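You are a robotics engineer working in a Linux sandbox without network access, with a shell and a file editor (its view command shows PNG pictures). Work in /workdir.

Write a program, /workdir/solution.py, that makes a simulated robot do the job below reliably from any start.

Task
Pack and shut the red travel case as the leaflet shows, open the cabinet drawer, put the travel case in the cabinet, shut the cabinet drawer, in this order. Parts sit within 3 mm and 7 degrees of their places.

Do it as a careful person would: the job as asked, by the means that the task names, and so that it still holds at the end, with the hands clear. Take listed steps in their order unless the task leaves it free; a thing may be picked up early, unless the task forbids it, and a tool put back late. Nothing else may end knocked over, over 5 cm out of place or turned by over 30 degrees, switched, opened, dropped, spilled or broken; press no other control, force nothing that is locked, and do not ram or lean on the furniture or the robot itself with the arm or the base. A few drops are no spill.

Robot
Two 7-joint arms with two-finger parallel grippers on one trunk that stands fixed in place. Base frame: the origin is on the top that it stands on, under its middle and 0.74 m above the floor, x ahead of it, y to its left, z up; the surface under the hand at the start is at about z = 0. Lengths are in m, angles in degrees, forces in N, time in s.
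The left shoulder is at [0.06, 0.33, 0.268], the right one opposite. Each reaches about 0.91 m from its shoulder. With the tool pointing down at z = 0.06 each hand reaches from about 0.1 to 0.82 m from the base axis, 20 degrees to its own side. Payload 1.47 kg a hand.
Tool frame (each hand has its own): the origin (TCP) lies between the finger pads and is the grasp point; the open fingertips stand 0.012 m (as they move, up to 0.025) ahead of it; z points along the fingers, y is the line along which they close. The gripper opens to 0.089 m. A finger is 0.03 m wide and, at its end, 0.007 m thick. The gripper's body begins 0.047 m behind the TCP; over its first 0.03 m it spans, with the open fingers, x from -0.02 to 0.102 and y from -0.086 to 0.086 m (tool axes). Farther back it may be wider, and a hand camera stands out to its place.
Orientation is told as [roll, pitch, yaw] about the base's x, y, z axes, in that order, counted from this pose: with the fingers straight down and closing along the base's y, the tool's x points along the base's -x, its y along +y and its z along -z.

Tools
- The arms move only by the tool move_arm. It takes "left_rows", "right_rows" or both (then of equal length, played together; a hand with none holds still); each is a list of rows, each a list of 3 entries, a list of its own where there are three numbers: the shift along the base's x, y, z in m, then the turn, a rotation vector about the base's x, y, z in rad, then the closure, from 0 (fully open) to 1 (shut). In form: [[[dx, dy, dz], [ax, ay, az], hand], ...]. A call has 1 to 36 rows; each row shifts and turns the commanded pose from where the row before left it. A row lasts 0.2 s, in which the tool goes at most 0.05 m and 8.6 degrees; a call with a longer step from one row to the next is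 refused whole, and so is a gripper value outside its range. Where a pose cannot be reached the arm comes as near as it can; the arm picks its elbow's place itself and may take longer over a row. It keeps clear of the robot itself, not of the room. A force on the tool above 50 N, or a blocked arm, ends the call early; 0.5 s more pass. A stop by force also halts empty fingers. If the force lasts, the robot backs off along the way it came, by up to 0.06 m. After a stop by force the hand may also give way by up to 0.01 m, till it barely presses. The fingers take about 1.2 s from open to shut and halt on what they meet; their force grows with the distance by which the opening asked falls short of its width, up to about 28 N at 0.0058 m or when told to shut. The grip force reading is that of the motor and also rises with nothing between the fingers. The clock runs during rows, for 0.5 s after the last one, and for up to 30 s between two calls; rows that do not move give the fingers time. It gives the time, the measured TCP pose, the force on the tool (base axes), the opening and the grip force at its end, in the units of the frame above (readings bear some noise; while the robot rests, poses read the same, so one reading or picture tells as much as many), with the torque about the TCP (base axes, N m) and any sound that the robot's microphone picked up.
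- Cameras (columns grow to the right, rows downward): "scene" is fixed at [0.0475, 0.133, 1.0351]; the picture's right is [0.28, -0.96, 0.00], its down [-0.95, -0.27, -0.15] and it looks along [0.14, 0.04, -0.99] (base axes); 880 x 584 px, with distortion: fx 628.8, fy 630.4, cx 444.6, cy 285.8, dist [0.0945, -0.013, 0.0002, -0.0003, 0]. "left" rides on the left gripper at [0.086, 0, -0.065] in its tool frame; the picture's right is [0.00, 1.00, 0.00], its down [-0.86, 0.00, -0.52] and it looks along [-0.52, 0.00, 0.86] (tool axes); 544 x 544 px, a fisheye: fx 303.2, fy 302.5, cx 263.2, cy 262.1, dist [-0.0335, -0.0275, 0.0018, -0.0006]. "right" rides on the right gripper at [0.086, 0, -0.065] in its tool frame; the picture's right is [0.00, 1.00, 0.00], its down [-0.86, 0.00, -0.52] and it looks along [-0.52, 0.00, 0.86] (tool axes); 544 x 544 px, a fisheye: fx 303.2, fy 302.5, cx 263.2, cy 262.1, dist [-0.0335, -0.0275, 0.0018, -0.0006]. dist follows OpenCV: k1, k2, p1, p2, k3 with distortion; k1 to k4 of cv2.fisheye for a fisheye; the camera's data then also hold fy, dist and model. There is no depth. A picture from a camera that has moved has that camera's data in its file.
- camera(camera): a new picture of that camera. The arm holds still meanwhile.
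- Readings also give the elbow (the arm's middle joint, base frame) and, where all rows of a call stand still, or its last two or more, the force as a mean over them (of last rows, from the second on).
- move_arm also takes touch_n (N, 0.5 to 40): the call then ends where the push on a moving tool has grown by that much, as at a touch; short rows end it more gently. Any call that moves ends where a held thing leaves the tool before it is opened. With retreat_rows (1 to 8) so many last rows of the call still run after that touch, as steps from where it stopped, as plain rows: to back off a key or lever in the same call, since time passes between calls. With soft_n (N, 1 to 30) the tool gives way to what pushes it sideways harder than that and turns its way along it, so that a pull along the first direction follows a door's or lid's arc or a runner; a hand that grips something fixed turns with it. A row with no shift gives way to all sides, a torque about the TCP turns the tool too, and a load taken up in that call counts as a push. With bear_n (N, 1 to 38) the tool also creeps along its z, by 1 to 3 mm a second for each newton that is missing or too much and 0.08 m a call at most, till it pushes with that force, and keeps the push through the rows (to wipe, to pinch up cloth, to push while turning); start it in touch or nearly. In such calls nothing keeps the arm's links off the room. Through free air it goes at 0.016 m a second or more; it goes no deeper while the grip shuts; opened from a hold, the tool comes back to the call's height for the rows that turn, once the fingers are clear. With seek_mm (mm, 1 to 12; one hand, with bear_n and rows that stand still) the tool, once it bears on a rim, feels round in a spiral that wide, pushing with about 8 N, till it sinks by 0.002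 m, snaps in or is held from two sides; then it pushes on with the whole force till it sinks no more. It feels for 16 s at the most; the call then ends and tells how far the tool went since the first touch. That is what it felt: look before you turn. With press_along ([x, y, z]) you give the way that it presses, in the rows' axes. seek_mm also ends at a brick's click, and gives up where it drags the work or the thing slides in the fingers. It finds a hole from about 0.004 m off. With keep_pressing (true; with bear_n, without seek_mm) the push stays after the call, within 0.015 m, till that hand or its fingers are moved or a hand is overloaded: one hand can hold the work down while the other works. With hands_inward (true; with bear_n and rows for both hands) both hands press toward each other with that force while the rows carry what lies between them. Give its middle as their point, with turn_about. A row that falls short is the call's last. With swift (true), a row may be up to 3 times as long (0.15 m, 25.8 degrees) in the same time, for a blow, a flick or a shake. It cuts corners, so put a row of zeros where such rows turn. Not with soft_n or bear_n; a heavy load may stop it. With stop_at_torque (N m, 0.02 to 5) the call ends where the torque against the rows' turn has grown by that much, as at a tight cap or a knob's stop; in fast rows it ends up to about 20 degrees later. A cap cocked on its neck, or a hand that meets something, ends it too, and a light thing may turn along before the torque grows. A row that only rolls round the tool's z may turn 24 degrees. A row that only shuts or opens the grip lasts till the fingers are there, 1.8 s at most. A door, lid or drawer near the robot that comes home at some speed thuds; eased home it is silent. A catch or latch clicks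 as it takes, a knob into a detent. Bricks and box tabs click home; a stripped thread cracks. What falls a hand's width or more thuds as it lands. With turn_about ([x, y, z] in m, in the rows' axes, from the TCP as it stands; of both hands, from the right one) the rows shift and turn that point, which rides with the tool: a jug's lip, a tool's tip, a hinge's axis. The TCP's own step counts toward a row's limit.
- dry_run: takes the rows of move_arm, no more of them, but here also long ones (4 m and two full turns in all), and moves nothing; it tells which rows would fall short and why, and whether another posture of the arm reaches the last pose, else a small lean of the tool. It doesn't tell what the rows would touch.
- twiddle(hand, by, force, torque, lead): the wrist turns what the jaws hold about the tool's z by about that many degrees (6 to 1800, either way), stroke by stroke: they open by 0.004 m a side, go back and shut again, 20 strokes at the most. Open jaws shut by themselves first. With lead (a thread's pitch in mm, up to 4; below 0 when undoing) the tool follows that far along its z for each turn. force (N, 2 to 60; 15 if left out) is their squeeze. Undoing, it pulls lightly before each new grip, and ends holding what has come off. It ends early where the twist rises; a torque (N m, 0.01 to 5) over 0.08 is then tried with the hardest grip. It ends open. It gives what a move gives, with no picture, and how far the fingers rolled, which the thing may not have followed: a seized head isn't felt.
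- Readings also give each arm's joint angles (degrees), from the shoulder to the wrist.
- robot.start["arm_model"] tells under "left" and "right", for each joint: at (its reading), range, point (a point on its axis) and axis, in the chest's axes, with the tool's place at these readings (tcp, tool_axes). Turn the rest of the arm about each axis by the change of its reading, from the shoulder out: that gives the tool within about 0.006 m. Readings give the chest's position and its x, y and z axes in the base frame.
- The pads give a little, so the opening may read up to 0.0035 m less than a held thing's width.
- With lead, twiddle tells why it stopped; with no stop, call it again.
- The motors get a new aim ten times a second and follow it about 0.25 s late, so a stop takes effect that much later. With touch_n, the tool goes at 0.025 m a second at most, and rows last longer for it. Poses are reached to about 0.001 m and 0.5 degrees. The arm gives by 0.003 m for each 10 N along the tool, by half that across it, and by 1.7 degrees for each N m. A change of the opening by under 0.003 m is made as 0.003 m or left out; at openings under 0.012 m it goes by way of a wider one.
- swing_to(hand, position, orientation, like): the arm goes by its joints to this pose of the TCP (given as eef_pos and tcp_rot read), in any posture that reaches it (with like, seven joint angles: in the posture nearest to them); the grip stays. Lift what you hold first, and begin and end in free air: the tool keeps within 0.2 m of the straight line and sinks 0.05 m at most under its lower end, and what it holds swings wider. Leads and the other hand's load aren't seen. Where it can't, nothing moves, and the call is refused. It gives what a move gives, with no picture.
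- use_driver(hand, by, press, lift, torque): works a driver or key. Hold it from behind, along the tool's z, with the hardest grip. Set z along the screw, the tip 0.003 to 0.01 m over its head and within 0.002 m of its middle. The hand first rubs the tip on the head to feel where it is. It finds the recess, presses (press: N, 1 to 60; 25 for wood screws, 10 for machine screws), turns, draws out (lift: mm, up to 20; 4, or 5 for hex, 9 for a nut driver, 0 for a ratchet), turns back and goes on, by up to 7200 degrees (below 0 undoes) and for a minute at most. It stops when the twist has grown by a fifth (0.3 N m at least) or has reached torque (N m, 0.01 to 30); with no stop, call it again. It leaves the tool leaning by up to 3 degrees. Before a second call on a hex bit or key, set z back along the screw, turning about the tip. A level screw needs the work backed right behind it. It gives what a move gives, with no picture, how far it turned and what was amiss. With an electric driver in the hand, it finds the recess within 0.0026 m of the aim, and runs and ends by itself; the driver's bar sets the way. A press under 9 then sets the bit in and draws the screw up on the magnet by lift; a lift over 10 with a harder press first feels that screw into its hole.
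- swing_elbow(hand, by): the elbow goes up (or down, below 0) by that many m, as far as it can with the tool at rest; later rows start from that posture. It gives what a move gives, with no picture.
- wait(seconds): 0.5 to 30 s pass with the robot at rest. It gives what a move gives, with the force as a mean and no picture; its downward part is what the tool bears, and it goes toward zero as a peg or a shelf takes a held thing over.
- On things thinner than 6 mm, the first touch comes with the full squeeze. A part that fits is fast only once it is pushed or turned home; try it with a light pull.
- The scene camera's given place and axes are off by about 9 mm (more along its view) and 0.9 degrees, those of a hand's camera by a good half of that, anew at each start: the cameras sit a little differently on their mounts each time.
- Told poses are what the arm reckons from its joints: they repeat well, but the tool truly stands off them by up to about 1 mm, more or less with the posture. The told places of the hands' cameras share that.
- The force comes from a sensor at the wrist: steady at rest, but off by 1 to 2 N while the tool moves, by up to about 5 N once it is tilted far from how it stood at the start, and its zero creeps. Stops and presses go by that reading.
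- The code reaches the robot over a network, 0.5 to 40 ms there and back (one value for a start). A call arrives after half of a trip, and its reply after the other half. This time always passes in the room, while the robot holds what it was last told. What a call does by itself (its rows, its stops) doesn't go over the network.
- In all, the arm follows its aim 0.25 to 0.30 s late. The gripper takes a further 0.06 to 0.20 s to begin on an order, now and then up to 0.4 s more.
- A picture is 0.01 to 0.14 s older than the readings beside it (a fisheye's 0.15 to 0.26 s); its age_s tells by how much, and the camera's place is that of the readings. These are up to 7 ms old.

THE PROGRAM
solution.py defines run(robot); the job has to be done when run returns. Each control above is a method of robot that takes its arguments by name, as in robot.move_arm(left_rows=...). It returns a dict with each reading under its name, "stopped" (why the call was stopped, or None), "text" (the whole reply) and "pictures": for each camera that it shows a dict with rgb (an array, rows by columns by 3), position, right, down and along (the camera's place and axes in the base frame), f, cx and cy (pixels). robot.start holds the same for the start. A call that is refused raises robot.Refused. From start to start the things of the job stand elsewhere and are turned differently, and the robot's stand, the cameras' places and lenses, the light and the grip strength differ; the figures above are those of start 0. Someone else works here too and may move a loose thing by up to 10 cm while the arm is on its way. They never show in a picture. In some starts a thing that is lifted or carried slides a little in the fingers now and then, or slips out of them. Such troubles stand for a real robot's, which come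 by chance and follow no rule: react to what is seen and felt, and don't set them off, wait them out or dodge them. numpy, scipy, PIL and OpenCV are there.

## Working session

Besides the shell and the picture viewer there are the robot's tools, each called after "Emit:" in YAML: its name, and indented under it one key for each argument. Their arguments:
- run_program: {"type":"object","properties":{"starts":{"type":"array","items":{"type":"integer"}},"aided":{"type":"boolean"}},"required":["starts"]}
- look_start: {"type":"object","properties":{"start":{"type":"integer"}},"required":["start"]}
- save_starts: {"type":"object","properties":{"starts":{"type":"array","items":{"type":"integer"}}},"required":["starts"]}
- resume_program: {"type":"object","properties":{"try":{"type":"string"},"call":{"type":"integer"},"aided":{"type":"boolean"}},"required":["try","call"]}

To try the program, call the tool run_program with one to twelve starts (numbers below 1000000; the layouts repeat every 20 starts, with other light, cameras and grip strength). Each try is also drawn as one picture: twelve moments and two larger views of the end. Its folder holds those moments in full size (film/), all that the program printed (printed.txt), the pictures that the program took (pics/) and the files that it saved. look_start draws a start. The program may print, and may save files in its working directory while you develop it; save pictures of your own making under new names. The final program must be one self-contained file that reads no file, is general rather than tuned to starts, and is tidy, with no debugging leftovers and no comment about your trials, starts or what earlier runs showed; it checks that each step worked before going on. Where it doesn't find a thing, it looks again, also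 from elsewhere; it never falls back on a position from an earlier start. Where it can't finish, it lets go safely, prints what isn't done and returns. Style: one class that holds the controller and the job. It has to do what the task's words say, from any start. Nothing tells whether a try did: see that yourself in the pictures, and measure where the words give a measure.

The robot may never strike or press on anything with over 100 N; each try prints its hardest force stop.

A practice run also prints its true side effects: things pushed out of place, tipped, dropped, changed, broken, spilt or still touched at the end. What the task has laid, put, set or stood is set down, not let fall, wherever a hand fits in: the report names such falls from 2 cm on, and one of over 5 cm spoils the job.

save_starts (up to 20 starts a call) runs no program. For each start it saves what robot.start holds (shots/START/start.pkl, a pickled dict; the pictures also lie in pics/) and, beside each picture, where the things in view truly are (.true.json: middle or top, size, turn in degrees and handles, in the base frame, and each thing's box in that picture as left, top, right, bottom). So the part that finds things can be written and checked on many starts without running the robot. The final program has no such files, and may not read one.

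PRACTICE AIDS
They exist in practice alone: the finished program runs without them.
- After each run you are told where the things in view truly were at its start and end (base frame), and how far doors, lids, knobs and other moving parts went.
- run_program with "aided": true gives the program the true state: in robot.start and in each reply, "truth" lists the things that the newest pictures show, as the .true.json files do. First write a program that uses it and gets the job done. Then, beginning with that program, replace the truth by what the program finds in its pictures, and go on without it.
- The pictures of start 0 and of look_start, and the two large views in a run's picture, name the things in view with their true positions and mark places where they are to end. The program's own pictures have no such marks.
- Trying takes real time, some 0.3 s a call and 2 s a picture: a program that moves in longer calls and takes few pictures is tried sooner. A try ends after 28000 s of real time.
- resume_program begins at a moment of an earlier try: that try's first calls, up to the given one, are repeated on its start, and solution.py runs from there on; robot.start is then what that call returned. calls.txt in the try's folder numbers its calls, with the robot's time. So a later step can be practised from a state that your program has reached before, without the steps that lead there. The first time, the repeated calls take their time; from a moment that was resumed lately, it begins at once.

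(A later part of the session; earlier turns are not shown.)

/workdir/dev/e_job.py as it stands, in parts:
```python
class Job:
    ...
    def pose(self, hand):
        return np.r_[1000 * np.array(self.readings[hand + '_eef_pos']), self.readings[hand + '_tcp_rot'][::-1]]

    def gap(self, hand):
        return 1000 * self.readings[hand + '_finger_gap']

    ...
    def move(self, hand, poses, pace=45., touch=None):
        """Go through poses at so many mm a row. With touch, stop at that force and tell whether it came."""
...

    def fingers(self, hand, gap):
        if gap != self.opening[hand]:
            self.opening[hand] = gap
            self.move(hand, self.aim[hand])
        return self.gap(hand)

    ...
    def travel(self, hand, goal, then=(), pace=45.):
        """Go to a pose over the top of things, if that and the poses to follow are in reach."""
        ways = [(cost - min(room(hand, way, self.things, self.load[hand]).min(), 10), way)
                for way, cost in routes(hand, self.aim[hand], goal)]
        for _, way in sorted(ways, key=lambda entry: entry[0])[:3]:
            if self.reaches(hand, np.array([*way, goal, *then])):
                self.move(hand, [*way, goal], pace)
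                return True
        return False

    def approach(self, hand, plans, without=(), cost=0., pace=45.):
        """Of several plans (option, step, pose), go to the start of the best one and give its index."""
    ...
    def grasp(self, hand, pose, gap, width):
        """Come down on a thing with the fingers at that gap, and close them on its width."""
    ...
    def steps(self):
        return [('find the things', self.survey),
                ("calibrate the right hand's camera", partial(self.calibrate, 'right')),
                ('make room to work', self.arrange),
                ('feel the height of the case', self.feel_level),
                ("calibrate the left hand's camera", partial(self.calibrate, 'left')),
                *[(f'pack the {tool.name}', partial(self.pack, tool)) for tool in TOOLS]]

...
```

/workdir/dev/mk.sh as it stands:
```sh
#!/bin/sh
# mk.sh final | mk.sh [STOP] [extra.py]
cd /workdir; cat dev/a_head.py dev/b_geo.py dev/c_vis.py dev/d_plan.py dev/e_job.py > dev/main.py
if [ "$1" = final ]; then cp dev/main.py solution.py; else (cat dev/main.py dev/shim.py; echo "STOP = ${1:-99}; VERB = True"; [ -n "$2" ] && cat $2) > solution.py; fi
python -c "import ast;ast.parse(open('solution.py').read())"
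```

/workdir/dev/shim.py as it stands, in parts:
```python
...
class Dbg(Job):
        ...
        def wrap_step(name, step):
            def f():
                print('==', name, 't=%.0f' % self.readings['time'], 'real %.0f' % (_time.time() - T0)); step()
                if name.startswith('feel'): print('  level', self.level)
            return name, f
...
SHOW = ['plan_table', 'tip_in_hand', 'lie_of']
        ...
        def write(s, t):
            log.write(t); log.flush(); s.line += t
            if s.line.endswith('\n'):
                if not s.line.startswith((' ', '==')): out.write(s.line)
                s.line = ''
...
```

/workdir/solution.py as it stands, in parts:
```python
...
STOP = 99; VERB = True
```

```bash
cd /workdir && cat dev/shim.py dev/sh.py dev/t1.py
```

```text
import pickle, time as _time, traceback
np.set_printoptions(precision=1, suppress=True, linewidth=200)
_match, _solve, _fit = match, solve, fit
def match(views, name, centre, reach, spread, base=0.):
    r = _match(views, name, centre, reach, spread, base)
    print('    match', name, r[0], 'd', np.r_[local(np.asarray(centre), r[0]), r[0][2] - centre[2]], '%.2f' % r[1])
    if 'n' in views[-1]:
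        with open('marks.txt', 'a') as f: f.write(repr((views[-1]['n'], name, r[0].tolist(), float(base), float(r[1]), views[-1]['mount'].tolist())) + '\n')
    return r
def solve(views, *a):
    r = _solve(views, *a)
    if len(views) > 1: print('    solve', r[0], r[1].round(2).tolist(), '%.2f' % r[2])
    return r
def fit(view, name, place, freedom=0):
    r = _fit(view, name, place, freedom)
    print('    fit', name, r and (r[0], len(r[1][0])))
    return r
class Dbg(Job):
    n = 0
    def truth(self, reply):
        t = reply.get('truth')
        if t:
            for x in (t['things'] if isinstance(t, dict) else t): self.T[x['name']] = x
    def picture(self, hand):
        self.readings = self.robot.wait(seconds=.6)
        reply = self.robot.camera(camera=hand); self.truth(reply)
        p = reply['pictures'][hand]; Dbg.n += 1
        v = make_view(p, self.pose(hand), self.gap(hand), self.mount[hand]); v['n'] = Dbg.n
        pickle.dump(({k: x for k, x in p.items() if k != 'rgb'}, cv2.imencode('.jpg', p['rgb'], [1, 97, cv2.IMWRITE_JPEG_SAMPLING_FACTOR, cv2.IMWRITE_JPEG_SAMPLING_FACTOR_444])[1], self.pose(hand), self.gap(hand), self.mount[hand], dict(self.things), dict(self.T)), open('v%03d.pkl' % Dbg.n, 'wb'))
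        print('  pic', Dbg.n, hand, self.pose(hand), 'j', np.int32(self.readings[hand + '_joint angles']), 't=%.0f' % self.readings['time'])
        return v
    def move(self, hand, poses, pace=45., touch=None):
        r = super().move(hand, poses, pace, touch)
        snd = [l for l in self.readings['text'].split('\n') if 'sound' in l or 'thud' in l or 'click' in l]
        if touch or snd:
            c = self.things.get('case', self.things.get('shut case')); p = self.pose(hand)
            print('    touch', hand, r, p, 'off', p[:3] - np.atleast_2d(poses)[-1][:3], 'F', np.array(self.readings[hand + '_ft_force']), 'gap %.1f' % self.gap(hand), snd or '', str(self.readings['stopped'])[:60] if r and VERB else '')
        return r
    def reaches(self, hand, poses):
        r = super().reaches(hand, poses)
        if not r: print('    dry run fails', hand, poses[0], poses[-1])
        return r
    def grasp(self, hand, pose, gap, width):
        try: super().grasp(hand, pose, gap, width)
        finally: print('    grasp', hand, self.pose(hand), 'gap %.1f' % self.gap(hand), width)
    def run(self):
        self.T = {}
        for name in SHOW:
            def wrapped(*a, _f=getattr(self, name), _n=name):
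                r = _f(*a); print('  ' + _n, getattr(a[-1], 'name', '') if a else '', r); return r
            setattr(self, name, wrapped)
        super().run()
    def steps(self):
        def wrap_step(name, step):
            def f():
                print('==', name, 't=%.0f' % self.readings['time'], 'real %.0f' % (_time.time() - T0)); step()
                if name.startswith('feel'): print('  level', self.level)
            return name, f
        return [wrap_step(*s) for s in super().steps()][:STOP]
SHOW = ['plan_table', 'tip_in_hand', 'lie_of']
def run(robot):
    global T0; T0 = _time.time()
    import sys, io
    log = open('log.txt', 'w'); out = sys.stdout
    class Tee:
        line = ''
        def write(s, t):
            log.write(t); log.flush(); s.line += t
            if s.line.endswith('\n'):
                if not s.line.startswith((' ', '==')): out.write(s.line)
                s.line = ''
        def flush(s): pass
    sys.stdout = Tee()
    try: Dbg(robot).run()
    finally: sys.stdout = out
# sh.py RUNDIR n n n ... [S=scale] [C=cols] [crop=x0,y0,x1,y1]: pictures of a run with their matches -> v/a.png
exec(open('/workdir/dev/t1.py').read())
import pickle,glob,os
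def LV(run,n):
    p,jpg,pose,gap,mount,things,T=pickle.load(open('%s/v%03d.pkl'%(run,n),'rb')); p['rgb']=cv2.imdecode(jpg,1)
    v=make_view(p,pose,gap,mount); v['things']=things; v['T']=T; v['pose']=pose; v['gap']=gap; return v
def RUN(a): return glob.glob('/workdir/runs/%03d_*'%int(a))[0]
if __name__=='__main__':
    run=RUN(sys.argv[1]); o=dict(a.split('=') for a in sys.argv[2:] if '=' in a); S=float(o.get('S',.8))
    marks=[eval(l) for l in open(run+'/marks.txt')] if os.path.exists(run+'/marks.txt') and 'raw' not in o else []
    ns=[int(a) for a in sys.argv[2:] if '=' not in a]; ims=[]
    for n in ns:
        v=LV(run,n); im=cv2.resize(v['rgb'],None,fx=S,fy=S,interpolation=cv2.INTER_CUBIC)
        for m in marks:
            if m[0]==n: draw(v,m[1],np.array(m[2]),m[3],im,S)
        if 'crop' in o: x0,y0,x1,y1=[int(S*int(k)) for k in o['crop'].split(',')]; im=im[y0:y1,x0:x1]
        ims.append(im)
    mont(ims,int(o.get('C',min(4,len(ims)))),'/workdir/v/a.png',labels=ns)
import sys,time; sys.path.insert(0,'dev')
exec(''.join(open('dev/%s.py'%n).read() for n in ('a_head','b_geo','c_vis','d_plan','e_job')))
from vis import load,mont
from lay import truth
np.set_printoptions(precision=2,suppress=True,linewidth=200)
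def TT(i):
    T={k:np.r_[v[:2]*1000,v[2]] for k,v in truth(i).items() if k!='knob'}
    return {{'cab':'cabinet','leaf':'leaflet'}.get(k,k):v for k,v in T.items()}
def V(f,mount=np.zeros(6),h='right'):
    d=load('runs/%s.pkl'%f); s=d['state']
    return make_view(d['pic'],np.r_[1000*np.array(s[h+'_eef_pos']),s[h+'_tcp_rot'][::-1]],1000*s[h+'_finger_gap'],np.array(mount,float))
def draw(v,name,place,base=0,im=None,S=1):
    if im is None: im=cv2.resize(v['rgb']*(.6+.4*v['seen'][...,None]),None,fx=S,fy=S,interpolation=cv2.INTER_CUBIC).clip(0,255).astype(np.uint8)
    for c,z,polys,w,rim in PATTERNS[name][1]:
        for p in polys:
            q=np.vstack([np.linspace(a,b,6) for a,b in zip(p,np.roll(p,-1,0))])
            cv2.polylines(im,[np.int32(16*((project(v,at(place,q[:,0],q[:,1],base+z)[:,:3])+.5)*S-.5))],True,(0,255,0),1,cv2.LINE_AA,4)
    return im
```

```bash
cd /workdir && ls runs | tail -3; d=$(ls -d runs/023*); cat $d/log.txt | cut -c1-220 | tail -60; cat $d/printed.txt; tail -30 $d/calls.txt | cut -c1-250
```

```text
021_start13
022_start13
023_start13
    match case [217.   13.3   0.3] d [0. 0. 0.] 1.02
    fit case (array([216.9,  13.3,   0.4]), 128)
    touch right False [217.3  14.   33.8   0.3   0.   -0.2] off [ 0.4  0.7 -0.2] F [ 0.2 -0.1  0.2] gap 25.8  
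    grasp right [217.   14.   33.8   0.3  -0.1  -0.2] gap 6.8 7
    touch right True [ 331.1  -38.9   33.9 -139.9   -0.2    0. ] off [1.1 1.1 1.9] F [0.2 0.4 0.7] gap 6.8  stopped in row 6 (right hand): the force on the tool changed
  pic 12 right [ 273.2  -60.4   81.8 -160.1   18.3   -0.3] j [ 92 -18 -44 162 -57  25  79] t=86
    match case [ 333.4  -37.  -139.9] d [-3. -0.  0.] 0.97
    fit case (array([ 333.1,  -37.6, -140.2]), 118)
== feel the height of the case t=86 real 52
    touch right False [ 287.3  -37.8   34.7 -140.5   -0.1   -0.2] off [-0.4 -0.  -0.7] F [ 0.2 -0.3  0. ] gap 0.0  
    touch right True [ 287.7  -37.4   29.9 -140.5   -0.1   -0.2] off [0.  0.4 5.5] F [-0.2 -0.3  0.8] gap 0.0  stopped in row 8 (right hand): the force on the tool changed
  level 0.5307692307692307
== calibrate the left hand's camera t=96 real 56
  pic 13 left [284.2   1.1 111.2 141.8  17.8   0.6] j [ 75 -11 -20 155 -25  18  39] t=107
    match case [ 335.7  -40.7 -142.2] d [ 0.  4. -2.] 0.92
    fit case (array([ 334.2,  -40.8, -142.3]), 128)
  pic 14 left [415.9 -34.1  91.2  46.4  17.7   0.2] j [  78   25  -43  114   43   56 -123] t=113
    match case [ 327.   -41.3 -142.3] d [ 6. -4.  0.] 0.92
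    fit case (array([ 328. ,  -43.5, -142.2]), 124)
  pic 15 left [336.7  41.7  91.   46.4  17.7   0.2] j [  87    2  -48  140   29   43 -116] t=116
    match case [ 330.2  -43.9 -142.3] d [ 5. -0.  0.] 0.91
    fit case (array([ 327.4,  -42.6, -142.3]), 128)
  pic 16 left [297.    7.8 161.3 126.4  17.7   0.3] j [ 61 -18  -8 153  -4  27   3] t=121
    match case [ 335.6  -41.  -142.3] d [-1.  1.  0.] 0.96
    fit case (array([ 333.6,  -41.7, -142.3]), 128)
  pic 17 left [ 253.4  -19.2   91.3 -153.7   18.     0.3] j [ 44   1  23 140 -28  42 116] t=126
    match case [ 335.5  -36.  -142.3] d [-4. -3.  0.] 0.92
    fit case (array([ 333.6,  -35.7, -142.4]), 128)
  pic 18 left [ 302.5 -117.9   90.9 -153.7   18.     0.3] j [ 47  20  22 116 -33  50 117] t=129
    match case [ 333.1  -32.9 -142.3] d [-4. -7.  0.] 0.91
    fit case (array([ 334.1,  -36.6, -142.3]), 119)
  pic 19 left [297.2 -25.6  87.1 156.7   0.1   0.5] j [ 24   5  31 136  -4  37  36] t=133
    match case [ 336.   -38.2 -142.3] d [-3. -1.  0.] 0.93
    fit case (array([ 336.4,  -40.6, -142.4]), 128)
    solve [ 330.1  -38.9 -142.6] [0.98, 2.49, 7.33, -0.2, 0.11, 0.35] 0.22
== pack the ear pick t=133 real 78
  pic 20 right [ 453.1 -247.4   90.   -94.9   -0.1    0. ] j [107 -76 -82 135 -74  85 -22] t=148
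    match ear pick [ 455.  -215.9  -95. ] d [-1.2 -0.8  0. ] 0.58
    touch right False [ 452.7 -246.    43.1  -94.9   -0.1   -0.1] off [ 0.3 -0.2 -0.2] F [-0.1 -0.1  0. ] gap 18.7  
    grasp right [ 453.3 -246.4   83.9  -94.8    0.3    0.1] gap 18.7 5
pack the ear pick: the grip missed
== pack the ear pick t=156 real 86
  pic 21 right [ 452.3 -246.5   89.6  -95.3   -0.3    0. ] j [107 -75 -82 135 -74  85 -21] t=159
    match ear pick [ 457.  -216.1  -95. ] d [-1.2  1.2  0. ] 0.45
    touch right False [ 453.9 -245.7   42.2  -95.3   -0.3   -0.1] off [-0.5  0.3 -1.1] F [0.1 0.  0.2] gap 18.7  
    grasp right [ 453.7 -245.7   82.8  -95.3   -0.3    0. ] gap 18.7 5
pack the ear pick: the grip missed
== pack the ear pick t=168 real 91
  pic 22 right [ 453.1 -247.3   89.8  -94.8    0.2    0. ] j [107 -76 -82 135 -75  85 -22] t=170
    match ear pick [ 458.6 -216.2  -96.5] d [-1.2  2.8 -1.5] 0.58
    touch right False [ 455.3 -246.3   42.2  -96.1    0.1   -0.1] off [ 0.1 -0.3 -1.1] F [-0.1 -0.1  0. ] gap 18.7  
    grasp right [ 455.2 -246.1   83.   -96.1    0.1   -0.1] gap 18.7 5
pack the ear pick: the grip missed
== pack the ear pick t=179 real 96
  pic 23 right [ 453.  -246.5   89.7  -95.1    0.1   -0.1] j [107 -75 -82 135 -74  85 -22] t=182
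    match ear pick [ 459.8 -216.3  -96.5] d [-1.2  4.  -1.5] 0.54
    touch right False [ 456.8 -246.8   42.8  -96.5    0.    -0.2] off [ 0.4 -0.7 -0.5] F [-0.1  0.   0.2] gap 18.7  
    grasp right [ 456.3 -246.6   82.7  -96.5    0.1   -0.1] gap 18.7 5
pack the ear pick: the grip missed
Not done: pack the ear pick, pack the nail file, pack the cuticle pusher, pack the fingernail clipper, pack the toenail clipper, pack the tweezers
pack the ear pick: the grip missed
pack the ear pick: the grip missed
pack the ear pick: the grip missed
pack the ear pick: the grip missed
Not done: pack the ear pick, pack the nail file, pack the cuticle pusher, pack the fingernail clipper, pack the toenail clipper, pack the tweezers
112 156.4 s dry_run
113 157.8 s move_arm
114 158.9 s wait
115 158.9 s camera
116 160.3 s move_arm
117 161.4 s move_arm
118 162.8 s move_arm
119 164.4 s move_arm
120 165.9 s move_arm
121 167.9 s move_arm
122 167.9 s dry_run
123 169.3 s move_arm
124 170.4 s wait
125 170.4 s camera
126 171.8 s move_arm
127 172.9 s move_arm
128 174.3 s move_arm
129 175.9 s move_arm
130 177.4 s move_arm
131 179.4 s move_arm
132 179.5 s dry_run
133 180.8 s move_arm
134 181.9 s wait
135 181.9 s camera
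136 183.3 s move_arm
137 184.5 s move_arm
138 185.8 s move_arm
139 187.0 s move_arm
140 188.6 s move_arm
141 190.5 s move_arm
```

```bash
cd /workdir && python dev/sh.py 23 20 21 22 23 S=1 C=2
```

```text
(no output)
```

View /workdir/v/a.png

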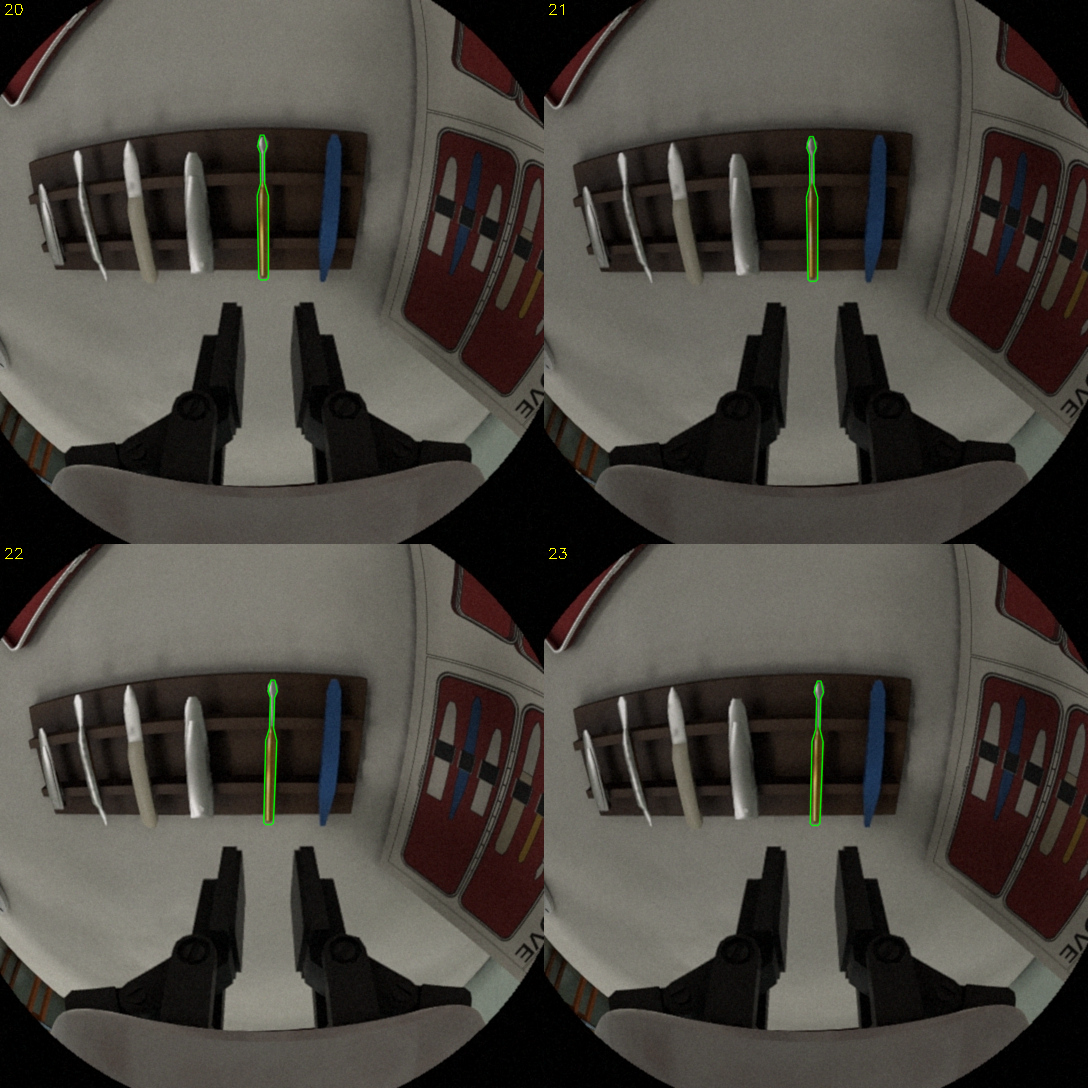

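```bash
cd /workdir && d=$(ls -d runs/023*); cat $d/log.txt | cut -c1-220 | head -45; grep -h solve runs/02[0-3]*/log.txt; python dev/sh.py 23 20 S=4 C=1 crop=180,230,360,440 raw=1
```

```text
== find the things t=0 real 0
  pic 1 right [ 300.  -169.8  330.3 -179.7   15.1    0.2] j [ 60 -49 -12 141 -21  78  54] t=8
  pic 2 left [ 300.1  249.6  330.4 -179.9   15.    -0.2] j [ 48 -60 -13 146 -21  82  41] t=13
    match case [216.  15.   0.] d [ -15. -184.   90.] 0.70
    match rest [ 410.1 -211.2  -95. ] d [211.2  10.1  -5. ] 0.43
    match cabinet [413.7 289.6 -80. ] d [-289.6   13.7   10. ] 0.76
    match leaflet [ 650.3 -108.2  -96. ] d [108.2 250.3  -6. ] 0.65
== calibrate the right hand's camera t=13 real 9
  pic 3 right [ 168.9  -25.1  111.3 -140.2   18.    -0.1] j [ 73 -26  -1 168 -24  24  53] t=27
    match case [220.  13.   1.] d [ 4. -2.  1.] 0.98
    fit case (array([220. ,  13.2,   1. ]), 128)
  pic 4 right [192.3  77.  102.7 164.8   5.9  -0.3] j [ 70   3   3 136  -9  40  96] t=33
    match case [219.1  10.2   1. ] d [-1. -3.  0.] 0.98
    fit case (array([220.7,  11.6,   0.9]), 128)
  pic 5 right [163.7 -28.8 101.9 164.8   5.8  -0.3] j [ 73 -17   0 157  -9  39  96] t=36
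    match case [218.   13.1   1. ] d [-2. -0.  0.] 0.98
    fit case (array([220.6,  11. ,   1.1]), 128)
  pic 6 right [ 193.9  -42.9  161.6 -115.2   17.9   -0.3] j [ 84 -42 -23 167 -25  36  17] t=41
    match case [219.   14.2   1. ] d [-1.  1.  0.] 1.01
    fit case (array([217.9,  13.9,   1. ]), 128)
  pic 7 right [239.3 -68.1  91.7 -35.2  18.   -0.2] j [117 -43 -77 155 -35  46 -72] t=46
    match case [217.   17.1   1. ] d [-3.  4.  0.] 0.98
    fit case (array([215.2,  14.3,   0.9]), 127)
  pic 8 right [302.4  22.7  91.2 -35.3  18.   -0.3] j [148 -39 -98 133 -30  46 -74] t=49
    match case [217.   14.1   1. ] d [-3.  1.  0.] 1.00
    fit case (array([217.3,  14.9,   0.9]), 128)
  pic 9 right [223.5 -26.   87.4 -84.9  -0.1   0.1] j [122 -18 -62 152 -26  39 -13] t=54
    match case [219.   14.2   1. ] d [-1.  1.  0.] 0.99
    fit case (array([219. ,  15.2,   1. ]), 128)
    solve [217.   13.3   0.3] [-0.93, 0.02, 2.98, -0.23, -0.31, 0.55] 0.35
== make room to work t=54 real 33
  pic 10 right [ 375.3 -261.5  151.4 -124.9   17.9   -0.5] j [ 64 -60 -62 159 -50  53 -12] t=58
    match rest [ 407.9 -213.   -95. ] d [ 2. -2.  0.] 0.54
  plan_table  (array([ 330.,  -40., -140.]), array([ 407.9, -213. ,  -95. ]))
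  pic 11 right [222.5 -48.   82.  -85.2  18.   -0.3] j [109 -34 -69 165 -47  23 -10] t=64
    match case [217.   13.3   0.3] d [0. 0. 0.] 1.02
    fit case (array([216.9,  13.3,   0.4]), 128)
    touch right False [217.3  14.   33.8   0.3   0.   -0.2] off [ 0.4  0.7 -0.2] F [ 0.2 -0.1  0.2] gap 25.8  
    grasp right [217.   14.   33.8   0.3  -0.1  -0.2] gap 6.8 7
    touch right True [ 331.1  -38.9   33.9 -139.9   -0.2    0. ] off [1.1 1.1 1.9] F [0.2 0.4 0.7] gap 6.8  stopped in row 6 (right hand): the force on the tool changed
  pic 12 right [ 273.2  -60.4   81.8 -160.1   18.3   -0.3] j [ 92 -18 -44 162 -57  25  79] t=86
    match case [ 333.4  -37.  -139.9] d [-3. -0.  0.] 0.97
    fit case (array([ 333.1,  -37.6, -140.2]), 118)
== feel the height of the case t=86 real 52
    touch right False [ 287.3  -37.8   34.7 -140.5   -0.1   -0.2] off [-0.4 -0.  -0.7] F [ 0.2 -0.3  0. ] gap 0.0  
    solve [218.   13.1   1.7] [-1.95, 0.56, 3.9, -0.01, 0.41, -0.65] 0.23
    solve [217.   13.3   0.3] [-0.93, 0.02, 2.98, -0.23, -0.31, 0.55] 0.35
    solve [ 330.1  -38.9 -142.6] [0.98, 2.49, 7.33, -0.2, 0.11, 0.35] 0.22
```

View /workdir/v/a.png

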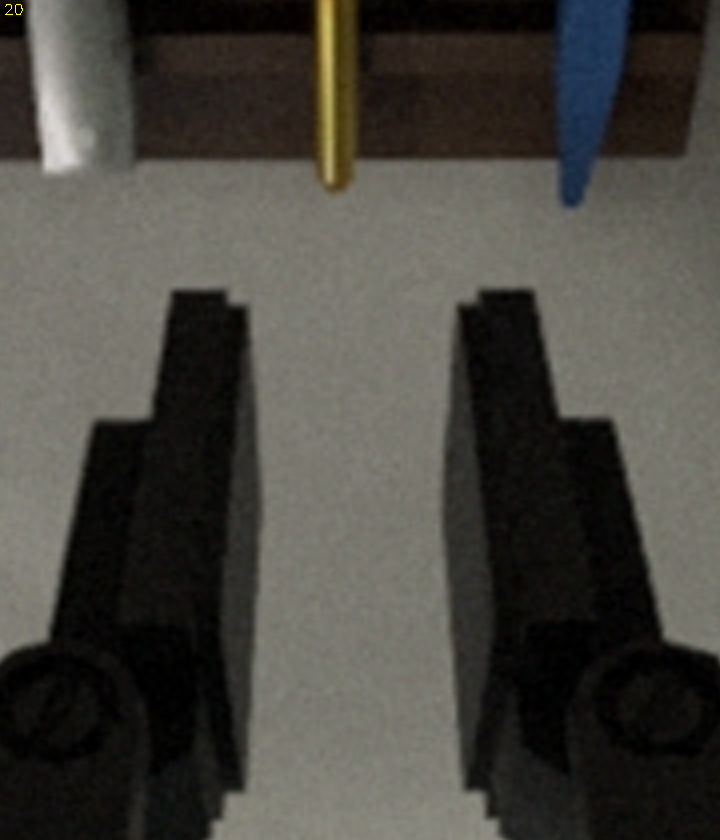

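```bash
cd /workdir && python - <<'E'
s=open('dev/shim.py').read()
s=s.replace("""    def grasp(self, hand, pose, gap, width):
        try: super().grasp(hand, pose, gap, width)
        finally: print('    grasp', hand, self.pose(hand), 'gap %.1f' % self.gap(hand), width)
""","""    def fingers(self, hand, gap):
        was = self.opening[hand]; r = super().fingers(hand, gap)
        if gap == 0 and was != 0: print('    closed', hand, self.pose(hand), 'gap %.1f' % r, 'grip', self.readings[hand + '_grasp_force'], 'F', np.array(self.readings[hand + '_ft_force']))
        return r
""")
s=s.replace("""        self.T = {}
""","""        self.T = {}; self.robot = Counting(self.robot)
        if RESUME:
            self.robot.n, self.first, state = RESUME; self.__dict__.update(pickle.loads(state))
""")
s=s.replace("""        def wrap_step(name, step):
            def f():
                print('==', name, 't=%.0f' % self.readings['time'], 'real %.0f' % (_time.time() - T0)); step()
""","""        def wrap_step(index, name, step):
            def f():
                state = {k: v for k, v in self.__dict__.items() if k not in ['robot', 'readings', 'T', 'first'] + SHOW}
                with open('states.txt', 'a') as o: o.write(repr((self.robot.n, index, pickle.dumps(state))) + '\\n')
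                print('==', index, name, 'call', self.robot.n, 't=%.0f' % self.readings['time'], 'real %.0f' % (_time.time() - T0)); step()
""")
s=s.replace("return [wrap_step(*s) for s in super().steps()][:STOP]","return [wrap_step(i, *s) for i, s in enumerate(super().steps())][self.first:STOP]")
s=s.replace("""class Dbg(Job):
    n = 0
""","""class Counting:
    def __init__(s, r): s.r = r; s.n = 0; s.start = r.start; s.Refused = r.Refused
    def __getattr__(s, k):
        def f(**a):
            s.n += 1; r = getattr(s.r, k)(**a)
            if k == 'swing_elbow': print('    elbow', a, np.int32(r[a['hand'] + '_joint angles']), r[a['hand'] + '_elbow'], r['stopped'] or '')
            return r
        return f
RESUME = None
class Dbg(Job):
    n = first = 0
""")
open('dev/shim.py','w').write(s)
open('dev/rs.py','w').write('''# rs.py RUN STEP [STOP] [nth]: build solution.py to resume RUN at the start of STEP; prints try name and call
import sys,glob,os
run=glob.glob('/workdir/runs/%03d_*'%int(sys.argv[1]))[0]
st=[eval(l) for l in open(run+'/states.txt')]; st=[s for s in st if s[1]==int(sys.argv[2])][int(sys.argv[4]) if len(sys.argv)>4 else 0]
open('/tmp/res.py','w').write('RESUME = %r\\n'%(st,)+(open('/workdir/dev/extra.py').read() if os.path.exists('/workdir/dev/extra.py') else ''))
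os.system('/workdir/dev/mk.sh %s /tmp/res.py'%(sys.argv[3] if len(sys.argv)>3 else 99)); print(os.path.basename(run),st[0])
''')
s=open('dev/e_job.py').read()
s=s.replace("""                self.move(hand, [*way, goal], pace)
                return True
""","""                self.move(hand, [*way, goal], pace)
                if abs(self.readings[hand + '_joint angles'][2]) > 30:
                    self.readings = self.robot.swing_elbow(hand=hand, by=.3)
                return True
""")
open('dev/e_job.py','w').write(s)
E
dev/mk.sh 6
```

```text
(no output)
```

Emit:
run_program:
  starts: [13]
  aided: true

```text
start 13: the program ran to its end; ended at 211 s after 164 calls; force stops 0; side effects: none; picture: runs/024_start13/film.png
truly, at the start (base frame, m): travel case middle [0.217, -0.016, 0.007], turned 0.0 degrees; knurled cuticle pusher middle [0.36, -0.211, 0.02], turned -95.0 degrees; brass ear pick middle [0.456, -0.22, 0.02], turned -95.0 degrees; pocket nail file middle [0.392, -0.214, 0.02], turned -95.0 degrees; fingernail clipper middle [0.328, -0.208, 0.021], turned -95.0 degrees; slant tweezers middle [0.488, -0.222, 0.021], turned -95.0 degrees; toenail clipper middle [0.424, -0.217, 0.022], turned -95.0 degrees; cabinet drawer middle [0.388, 0.283, 0.034], slid to 0.0 (shut 0.0, open 0.135); one drawer cabinet middle [0.416, 0.288, 0.046], turned -80.0 degrees; tool rest middle [0.408, -0.215, 0.009], turned -95.0 degrees; travel case lid middle [0.217, 0.042, 0.004], turned to 180.0 degrees (shut 0.0, open 180.0); knurled cuticle pusher elastic middle [0.195, 0.058, 0.009], slid to -0.0 (shut 0.0, open 0.004); brass ear pick elastic middle [0.195, 0.042, 0.009], slid to -0.0 (shut 0.0, open 0.004); manicure leaflet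 middle [0.643, -0.111, 0.133], turned -95.0 degrees; pocket nail file elastic middle [0.195, 0.025, 0.009], slid to -0.0 (shut 0.0, open 0.004); toenail clipper elastic middle [0.195, -0.032, 0.008], slid to -0.0 (shut 0.0, open 0.004)
truly, at the end (base frame, m): travel case middle [0.312, -0.013, 0.007], turned -138.0 degrees; knurled cuticle pusher middle [0.36, -0.211, 0.02], turned -95.0 degrees; brass ear pick middle [0.338, -0.065, 0.011], turned -139.0 degrees; pocket nail file middle [0.392, -0.214, 0.02], turned -95.0 degrees; fingernail clipper middle [0.328, -0.208, 0.021], turned -95.0 degrees; slant tweezers middle [0.488, -0.222, 0.021], turned -95.0 degrees; toenail clipper middle [0.424, -0.217, 0.022], turned -95.0 degrees; cabinet drawer middle [0.388, 0.283, 0.034], slid to 0.0 (shut 0.0, open 0.135); tool rest middle [0.408, -0.215, 0.009], turned -95.0 degrees; knurled cuticle pusher elastic middle [0.378, -0.054, 0.009], slid to -0.0 (shut 0.0, open 0.004); travel case lid middle [0.35, -0.057, 0.004], turned to 180.0 degrees (shut 0.0, open 180.0); brass ear pick elastic middle [0.367, -0.042, 0.009], slid to -0.0 (shut 0.0, open 0.004); pocket nail file elastic middle [0.356, -0.03, 0.009], slid to -0.0 (shut 0.0, open 0.004); manicure leaflet middle [0.643, -0.111, 0.133], turned -95.0 degrees; fingernail clipper elastic middle [0.34, -0.011, 0.007], slid to -0.0 (shut 0.0, open 0.004); slant tweezers elastic middle [0.329, 0.001, 0.007], slid to -0.0 (shut 0.0, open 0.004)
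truly, parts that move: cabinet drawer slides from 0 (shut) to 135 (open) mm: 0 at the start, 0 to 0 on the way, 0 at the end; travel case lid turns from 0 (shut) to 180 (open) degrees: 180 at the start, 180 to 181 on the way, 180 at the end; knurled cuticle pusher elastic slides from 0 (shut) to 4 (open) mm: -0 at the start, -0 to -0 on the way, -0 at the end; brass ear pick elastic slides from 0 (shut) to 4 (open) mm: -0 at the start, -0 to -0 on the way, -0 at the end; pocket nail file elastic slides from 0 (shut) to 4 (open) mm: -0 at the start, -0 to -0 on the way, -0 at the end; toenail clipper elastic slides from 0 (shut) to 4 (open) mm: -0 at the start, -0 to -0 on the way, -0 at the end; slant tweezers elastic slides from 0 (shut) to 4 (open) mm: -0 at the start, -0 to -0 on the way, -0 at the end; fingernail clipper elastic slides from 0 (shut) to 4 (open) mm: -0 at the start, -0 to -0 on the way, -0 at the end
pack the ear pick: the fingers met something on the way down
pack the ear pick: the fingers met something on the way down
pack the ear pick: the ear pick is not in the hand as it should be
pack the ear pick: the ear pick is not to be seen
Not done: pack the ear pick
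```

```bash
cd /workdir && d=$(ls -d runs/024*); grep -v -e 'match case' -e 'fit case' $d/log.txt | cut -c1-200; tail -1 $d/calls.txt
```

```text
== 0 find the things call 0 t=0 real 0
  pic 1 right [ 299.5 -170.2  330.5 -179.9   14.9    0. ] j [ 60 -49 -12 141 -21  78  54] t=8
  pic 2 left [ 299.9  249.7  330.  -179.8   14.9    0. ] j [ 48 -60 -13 146 -21  82  41] t=13
    match rest [ 410.1 -211.2  -95. ] d [211.2  10.1  -5. ] 0.44
    match cabinet [413.7 289.6 -80. ] d [-289.6   13.7   10. ] 0.76
    match leaflet [ 650.3 -108.2  -96. ] d [108.2 250.3  -6. ] 0.65
== 1 calibrate the right hand's camera call 8 t=13 real 9
    elbow {'hand': 'left', 'by': 0.3} [-32 -35 -22 133 -12  79  13] [-0.0591, 0.277, 0.536] 
  pic 3 right [ 170.5  -24.4  111.2 -140.1   18.2    0. ] j [ 73 -25   0 168 -25  24  54] t=28
  pic 4 right [192.5  78.2 102.4 165.    6.3  -0.2] j [ 70   3   4 135 -10  41  97] t=34
  pic 5 right [164.3 -28.1 102.3 165.    6.2  -0.2] j [ 73 -16   0 157  -9  39  96] t=37
  pic 6 right [ 194.3  -42.5  161.3 -115.2   18.2    0. ] j [ 84 -42 -23 167 -25  36  18] t=42
    elbow {'hand': 'right', 'by': 0.3} [  74  -14  -28  156   17   40 -111] [0.0761, -0.364, 0.5629] 
  pic 7 right [239.5 -66.5  91.6 -34.9  17.8   0.2] j [  74  -14  -28  156   17   40 -111] t=49
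  pic 8 right [302.4  23.7  91.8 -35.   18.2   0.1] j [  76    7  -28  133   31   46 -119] t=52
  pic 9 right [224.7 -25.6  87.7 -85.1   0.    0.2] j [ 76  -9 -15 153  -4  36 -29] t=57
    solve [218.6  13.6   0.1] [-0.7, -0.01, 3.62, 0.01, -0.51, 0.69] 0.34
== 2 make room to work call 40 t=57 real 33
    elbow {'hand': 'right', 'by': 0.3} [ 16 -32 -11 163  11  36 -57] [-0.0459, -0.3729, 0.5431] 
  pic 10 right [ 375.4 -261.1  151.8 -125.1   17.9    0.1] j [ 16 -32 -11 163  11  36 -57] t=62
    match rest [ 409.8 -214.2  -95.5] d [ 3.   0.  -0.5] 0.55
  plan_table  (array([ 330.,  -40., -140.]), array([ 409.8, -214.2,  -95.5]))
  pic 11 right [225.4 -46.7  81.7 -85.1  18.   -0.3] j [ 57 -17   1 166  35  19 -68] t=68
    touch right False [220.7  14.3  33.7  -0.1   0.    0. ] off [ 1.4  1.1 -0.3] F [ 0.  -0.3  0.2] gap 25.8  
    closed right [220.7  14.4  34.    0.    0.    0. ] gap 6.8 grip 28.3 F [-0.1 -0.5  1.4]
    touch right True [ 331.8  -37.7   34.2 -140.1    0.3   -0.1] off [1.8 2.3 2.2] F [ 0.  -0.4  0.8] gap 6.8  stopped in row 6 (right hand): the force on the tool changed
  pic 12 right [ 273.4  -59.3   81.7 -160.    17.8    0.3] j [ 45 -14   7 164 -28  16  59] t=90
== 3 feel the height of the case call 64 t=90 real 52
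    closed right [ 273.4  -59.3   81.6 -160.    17.8    0.3] gap 0.0 grip 22.6 F [ 0.5 -0.1 -0.2]
    touch right False [ 288.4  -36.3   35.  -140.8   -0.2    0.2] off [-0.6 -1.1 -0.4] F [0.1 0.  0.1] gap 0.0  
    touch right True [ 288.6  -35.5   30.2 -140.8   -0.2    0.2] off [-0.4 -0.3  5.8] F [ 0.  -0.4  0.6] gap 0.0  stopped in row 8 (right hand): the force on the tool changed
  level 0.8307692307692349
== 4 calibrate the left hand's camera call 71 t=100 real 57
    elbow {'hand': 'right', 'by': 0.3} [-55 -32  -5 134  -2  77   2] [-0.007, -0.2418, 0.5439] 
    elbow {'hand': 'left', 'by': 0.3} [ 48 -10   8 156 -14  17  31] [0.052, 0.3281, 0.5662] 
  pic 13 left [285.9   2.8 111.8 141.8  18.3  -0.1] j [ 48 -10   8 156 -14  17  31] t=114
  pic 14 left [416.5 -29.8  91.8  46.4  18.1   0. ] j [  53   19  -15  116   30   50 -116] t=120
  pic 15 left [336.5  45.5  91.7  46.4  18.1   0. ] j [  53    1  -15  141   27   42 -116] t=123
  pic 16 left [296.7  11.8 161.7 126.4  18.2   0. ] j [ 41 -20  13 154   9  26  -7] t=128
    elbow {'hand': 'left', 'by': 0.3} [  1   3  67 140 -30  44 118] [0.0949, 0.281, 0.5599] 
  pic 17 left [ 253.7  -15.4   91.6 -153.5   18.1   -0.2] j [  1   3  67 140 -30  44 118] t=134
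    elbow {'hand': 'left', 'by': 0.3} [ 35  22  34 116 -39  54 121] [0.1671, 0.2171, 0.522] 
  pic 18 left [ 302.7 -114.    91.4 -153.5   18.1   -0.3] j [ 35  22  34 116 -39  54 121] t=138
    elbow {'hand': 'left', 'by': 0.3} [  7   6  48 137  -8  38  38] [0.1231, 0.282, 0.555] 
  pic 19 left [296.8 -21.3  88.3 156.4   0.1   0. ] j [  7   6  48 137  -8  38  38] t=144
    solve [ 329.2  -35.5 -138.5] [0.73, 2.51, 7.24, -0.19, 0.18, 0.43] 0.28
== 5 pack the ear pick call 106 t=144 real 80
  pic 20 right [ 454.1 -249.4   90.2  -95.3   -0.1   -0.3] j [ -1   0  12 141   0  38 -72] t=158
    match ear pick [ 458.  -219.2  -95.5] d [0.4 0.4 0. ] 0.45
    touch right True [ 454.5 -249.9   44.1  -95.3   -0.1   -0.3] off [-0.6 -0.8  0.5] F [-0.4 -0.1  0.9] gap 18.7  stopped in row 3 (right hand): the force on the tool changed
pack the ear pick: the fingers met something on the way down
== 5 pack the ear pick call 116 t=163 real 88
  pic 21 right [ 454.4 -248.8   89.9  -95.3    0.3    0.2] j [ -1   0  12 141   0  37 -73] t=165
    match ear pick [ 458.  -218.8  -95.5] d [-0.   0.4  0. ] 0.60
    touch right True [ 455.  -248.6   43.9  -95.3    0.2    0.2] off [-0.1  0.1  0.3] F [0.  0.1 0.7] gap 18.7  stopped in row 3 (right hand): the force on the tool changed
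pack the ear pick: the fingers met something on the way down
== 5 pack the ear pick call 123 t=170 real 91
  pic 22 right [ 454.6 -248.4   90.   -95.8   -0.2    0.1] j [ -1   0  12 141   0  37 -72] t=172
    match ear pick [ 458.4 -218.8  -95.5] d [0.  0.8 0. ] 0.55
    touch right False [ 455.4 -248.2   44.   -95.8   -0.2    0.1] off [-0.1  0.5  0.4] F [-0.8 -0.4  2. ] gap 18.7  
    closed right [ 455.3 -248.2   43.9  -95.8   -0.2    0.1] gap 4.8 grip 26.8 F [ 0.  -0.3  0.1]
    elbow {'hand': 'right', 'by': 0.3} [ 13  -6  30 151   5  34  -1] [0.0682, -0.301, 0.5641] 
  pic 23 right [ 317.1  -84.8   75.3 -138.6   -0.2    0.1] j [ 13  -6  30 151   5  34  -1] t=183
    match ear pick [ 341.   -65.3 -138.6] d [-0.8  1.2  0. ] 0.05
pack the ear pick: the ear pick is not in the hand as it should be
    touch right True [ 317.8  -84.4   32.6 -138.6    0.     0.1] off [0.7 0.4 5.6] F [-0.3 -0.4  0.8] gap 4.8  stopped in row 13 (right hand): the force on the tool change
== 5 pack the ear pick call 139 t=189 real 102
  pic 24 right [ 454.2 -249.    90.5  -95.4    0.     0.1] j [  2   0   9 141   0  37 -72] t=195
    match ear pick [ 449.4 -228.6 -105.5] d [ 10.6  -7.2 -10. ] -0.54
  pic 25 right [ 403.1 -275.1  152.1  -95.4   18.    -0.2] j [   2  -18   -2  150   23   48 -100] t=198
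    match rest [ 410.8 -214.3  -95.5] d [0. 1. 0.] 0.59
  pic 26 right [ 455.  -248.4   90.5  -95.5    0.     0. ] j [  2   0   9 141   0  37 -72] t=201
    match ear pick [ 451.1 -228.9 -108.5] d [ 10.7  -6.4 -13. ] -0.54
  pic 27 right [ 404.6 -275.3  151.9  -95.4   17.8    0.1] j [  2 -18  -2 150  23  48 -99] t=204
    match rest [ 410.8 -214.3  -95.5] d [-0.  0.  0.] 0.59
  pic 28 right [ 455.  -248.2   90.7  -95.6   -0.1    0. ] j [  2   0   9 141   0  37 -72] t=208
    match ear pick [ 450.  -228.6 -107. ] d [ 10.5  -7.6 -11.5] -0.56
  pic 29 right [ 404.9 -275.6  152.   -95.5   17.8   -0.1] j [  2 -18  -2 150  23  48 -99] t=211
    match rest [ 410.7 -215.3  -95.5] d [ 1. -0.  0.] 0.60
pack the ear pick: the ear pick is not to be seen
Not done: pack the ear pick
164 210.8 s camera
```

```bash
cd /workdir && python dev/sh.py 24 23 S=3 C=1 crop=130,100,400,400
```

```text
(no output)
```

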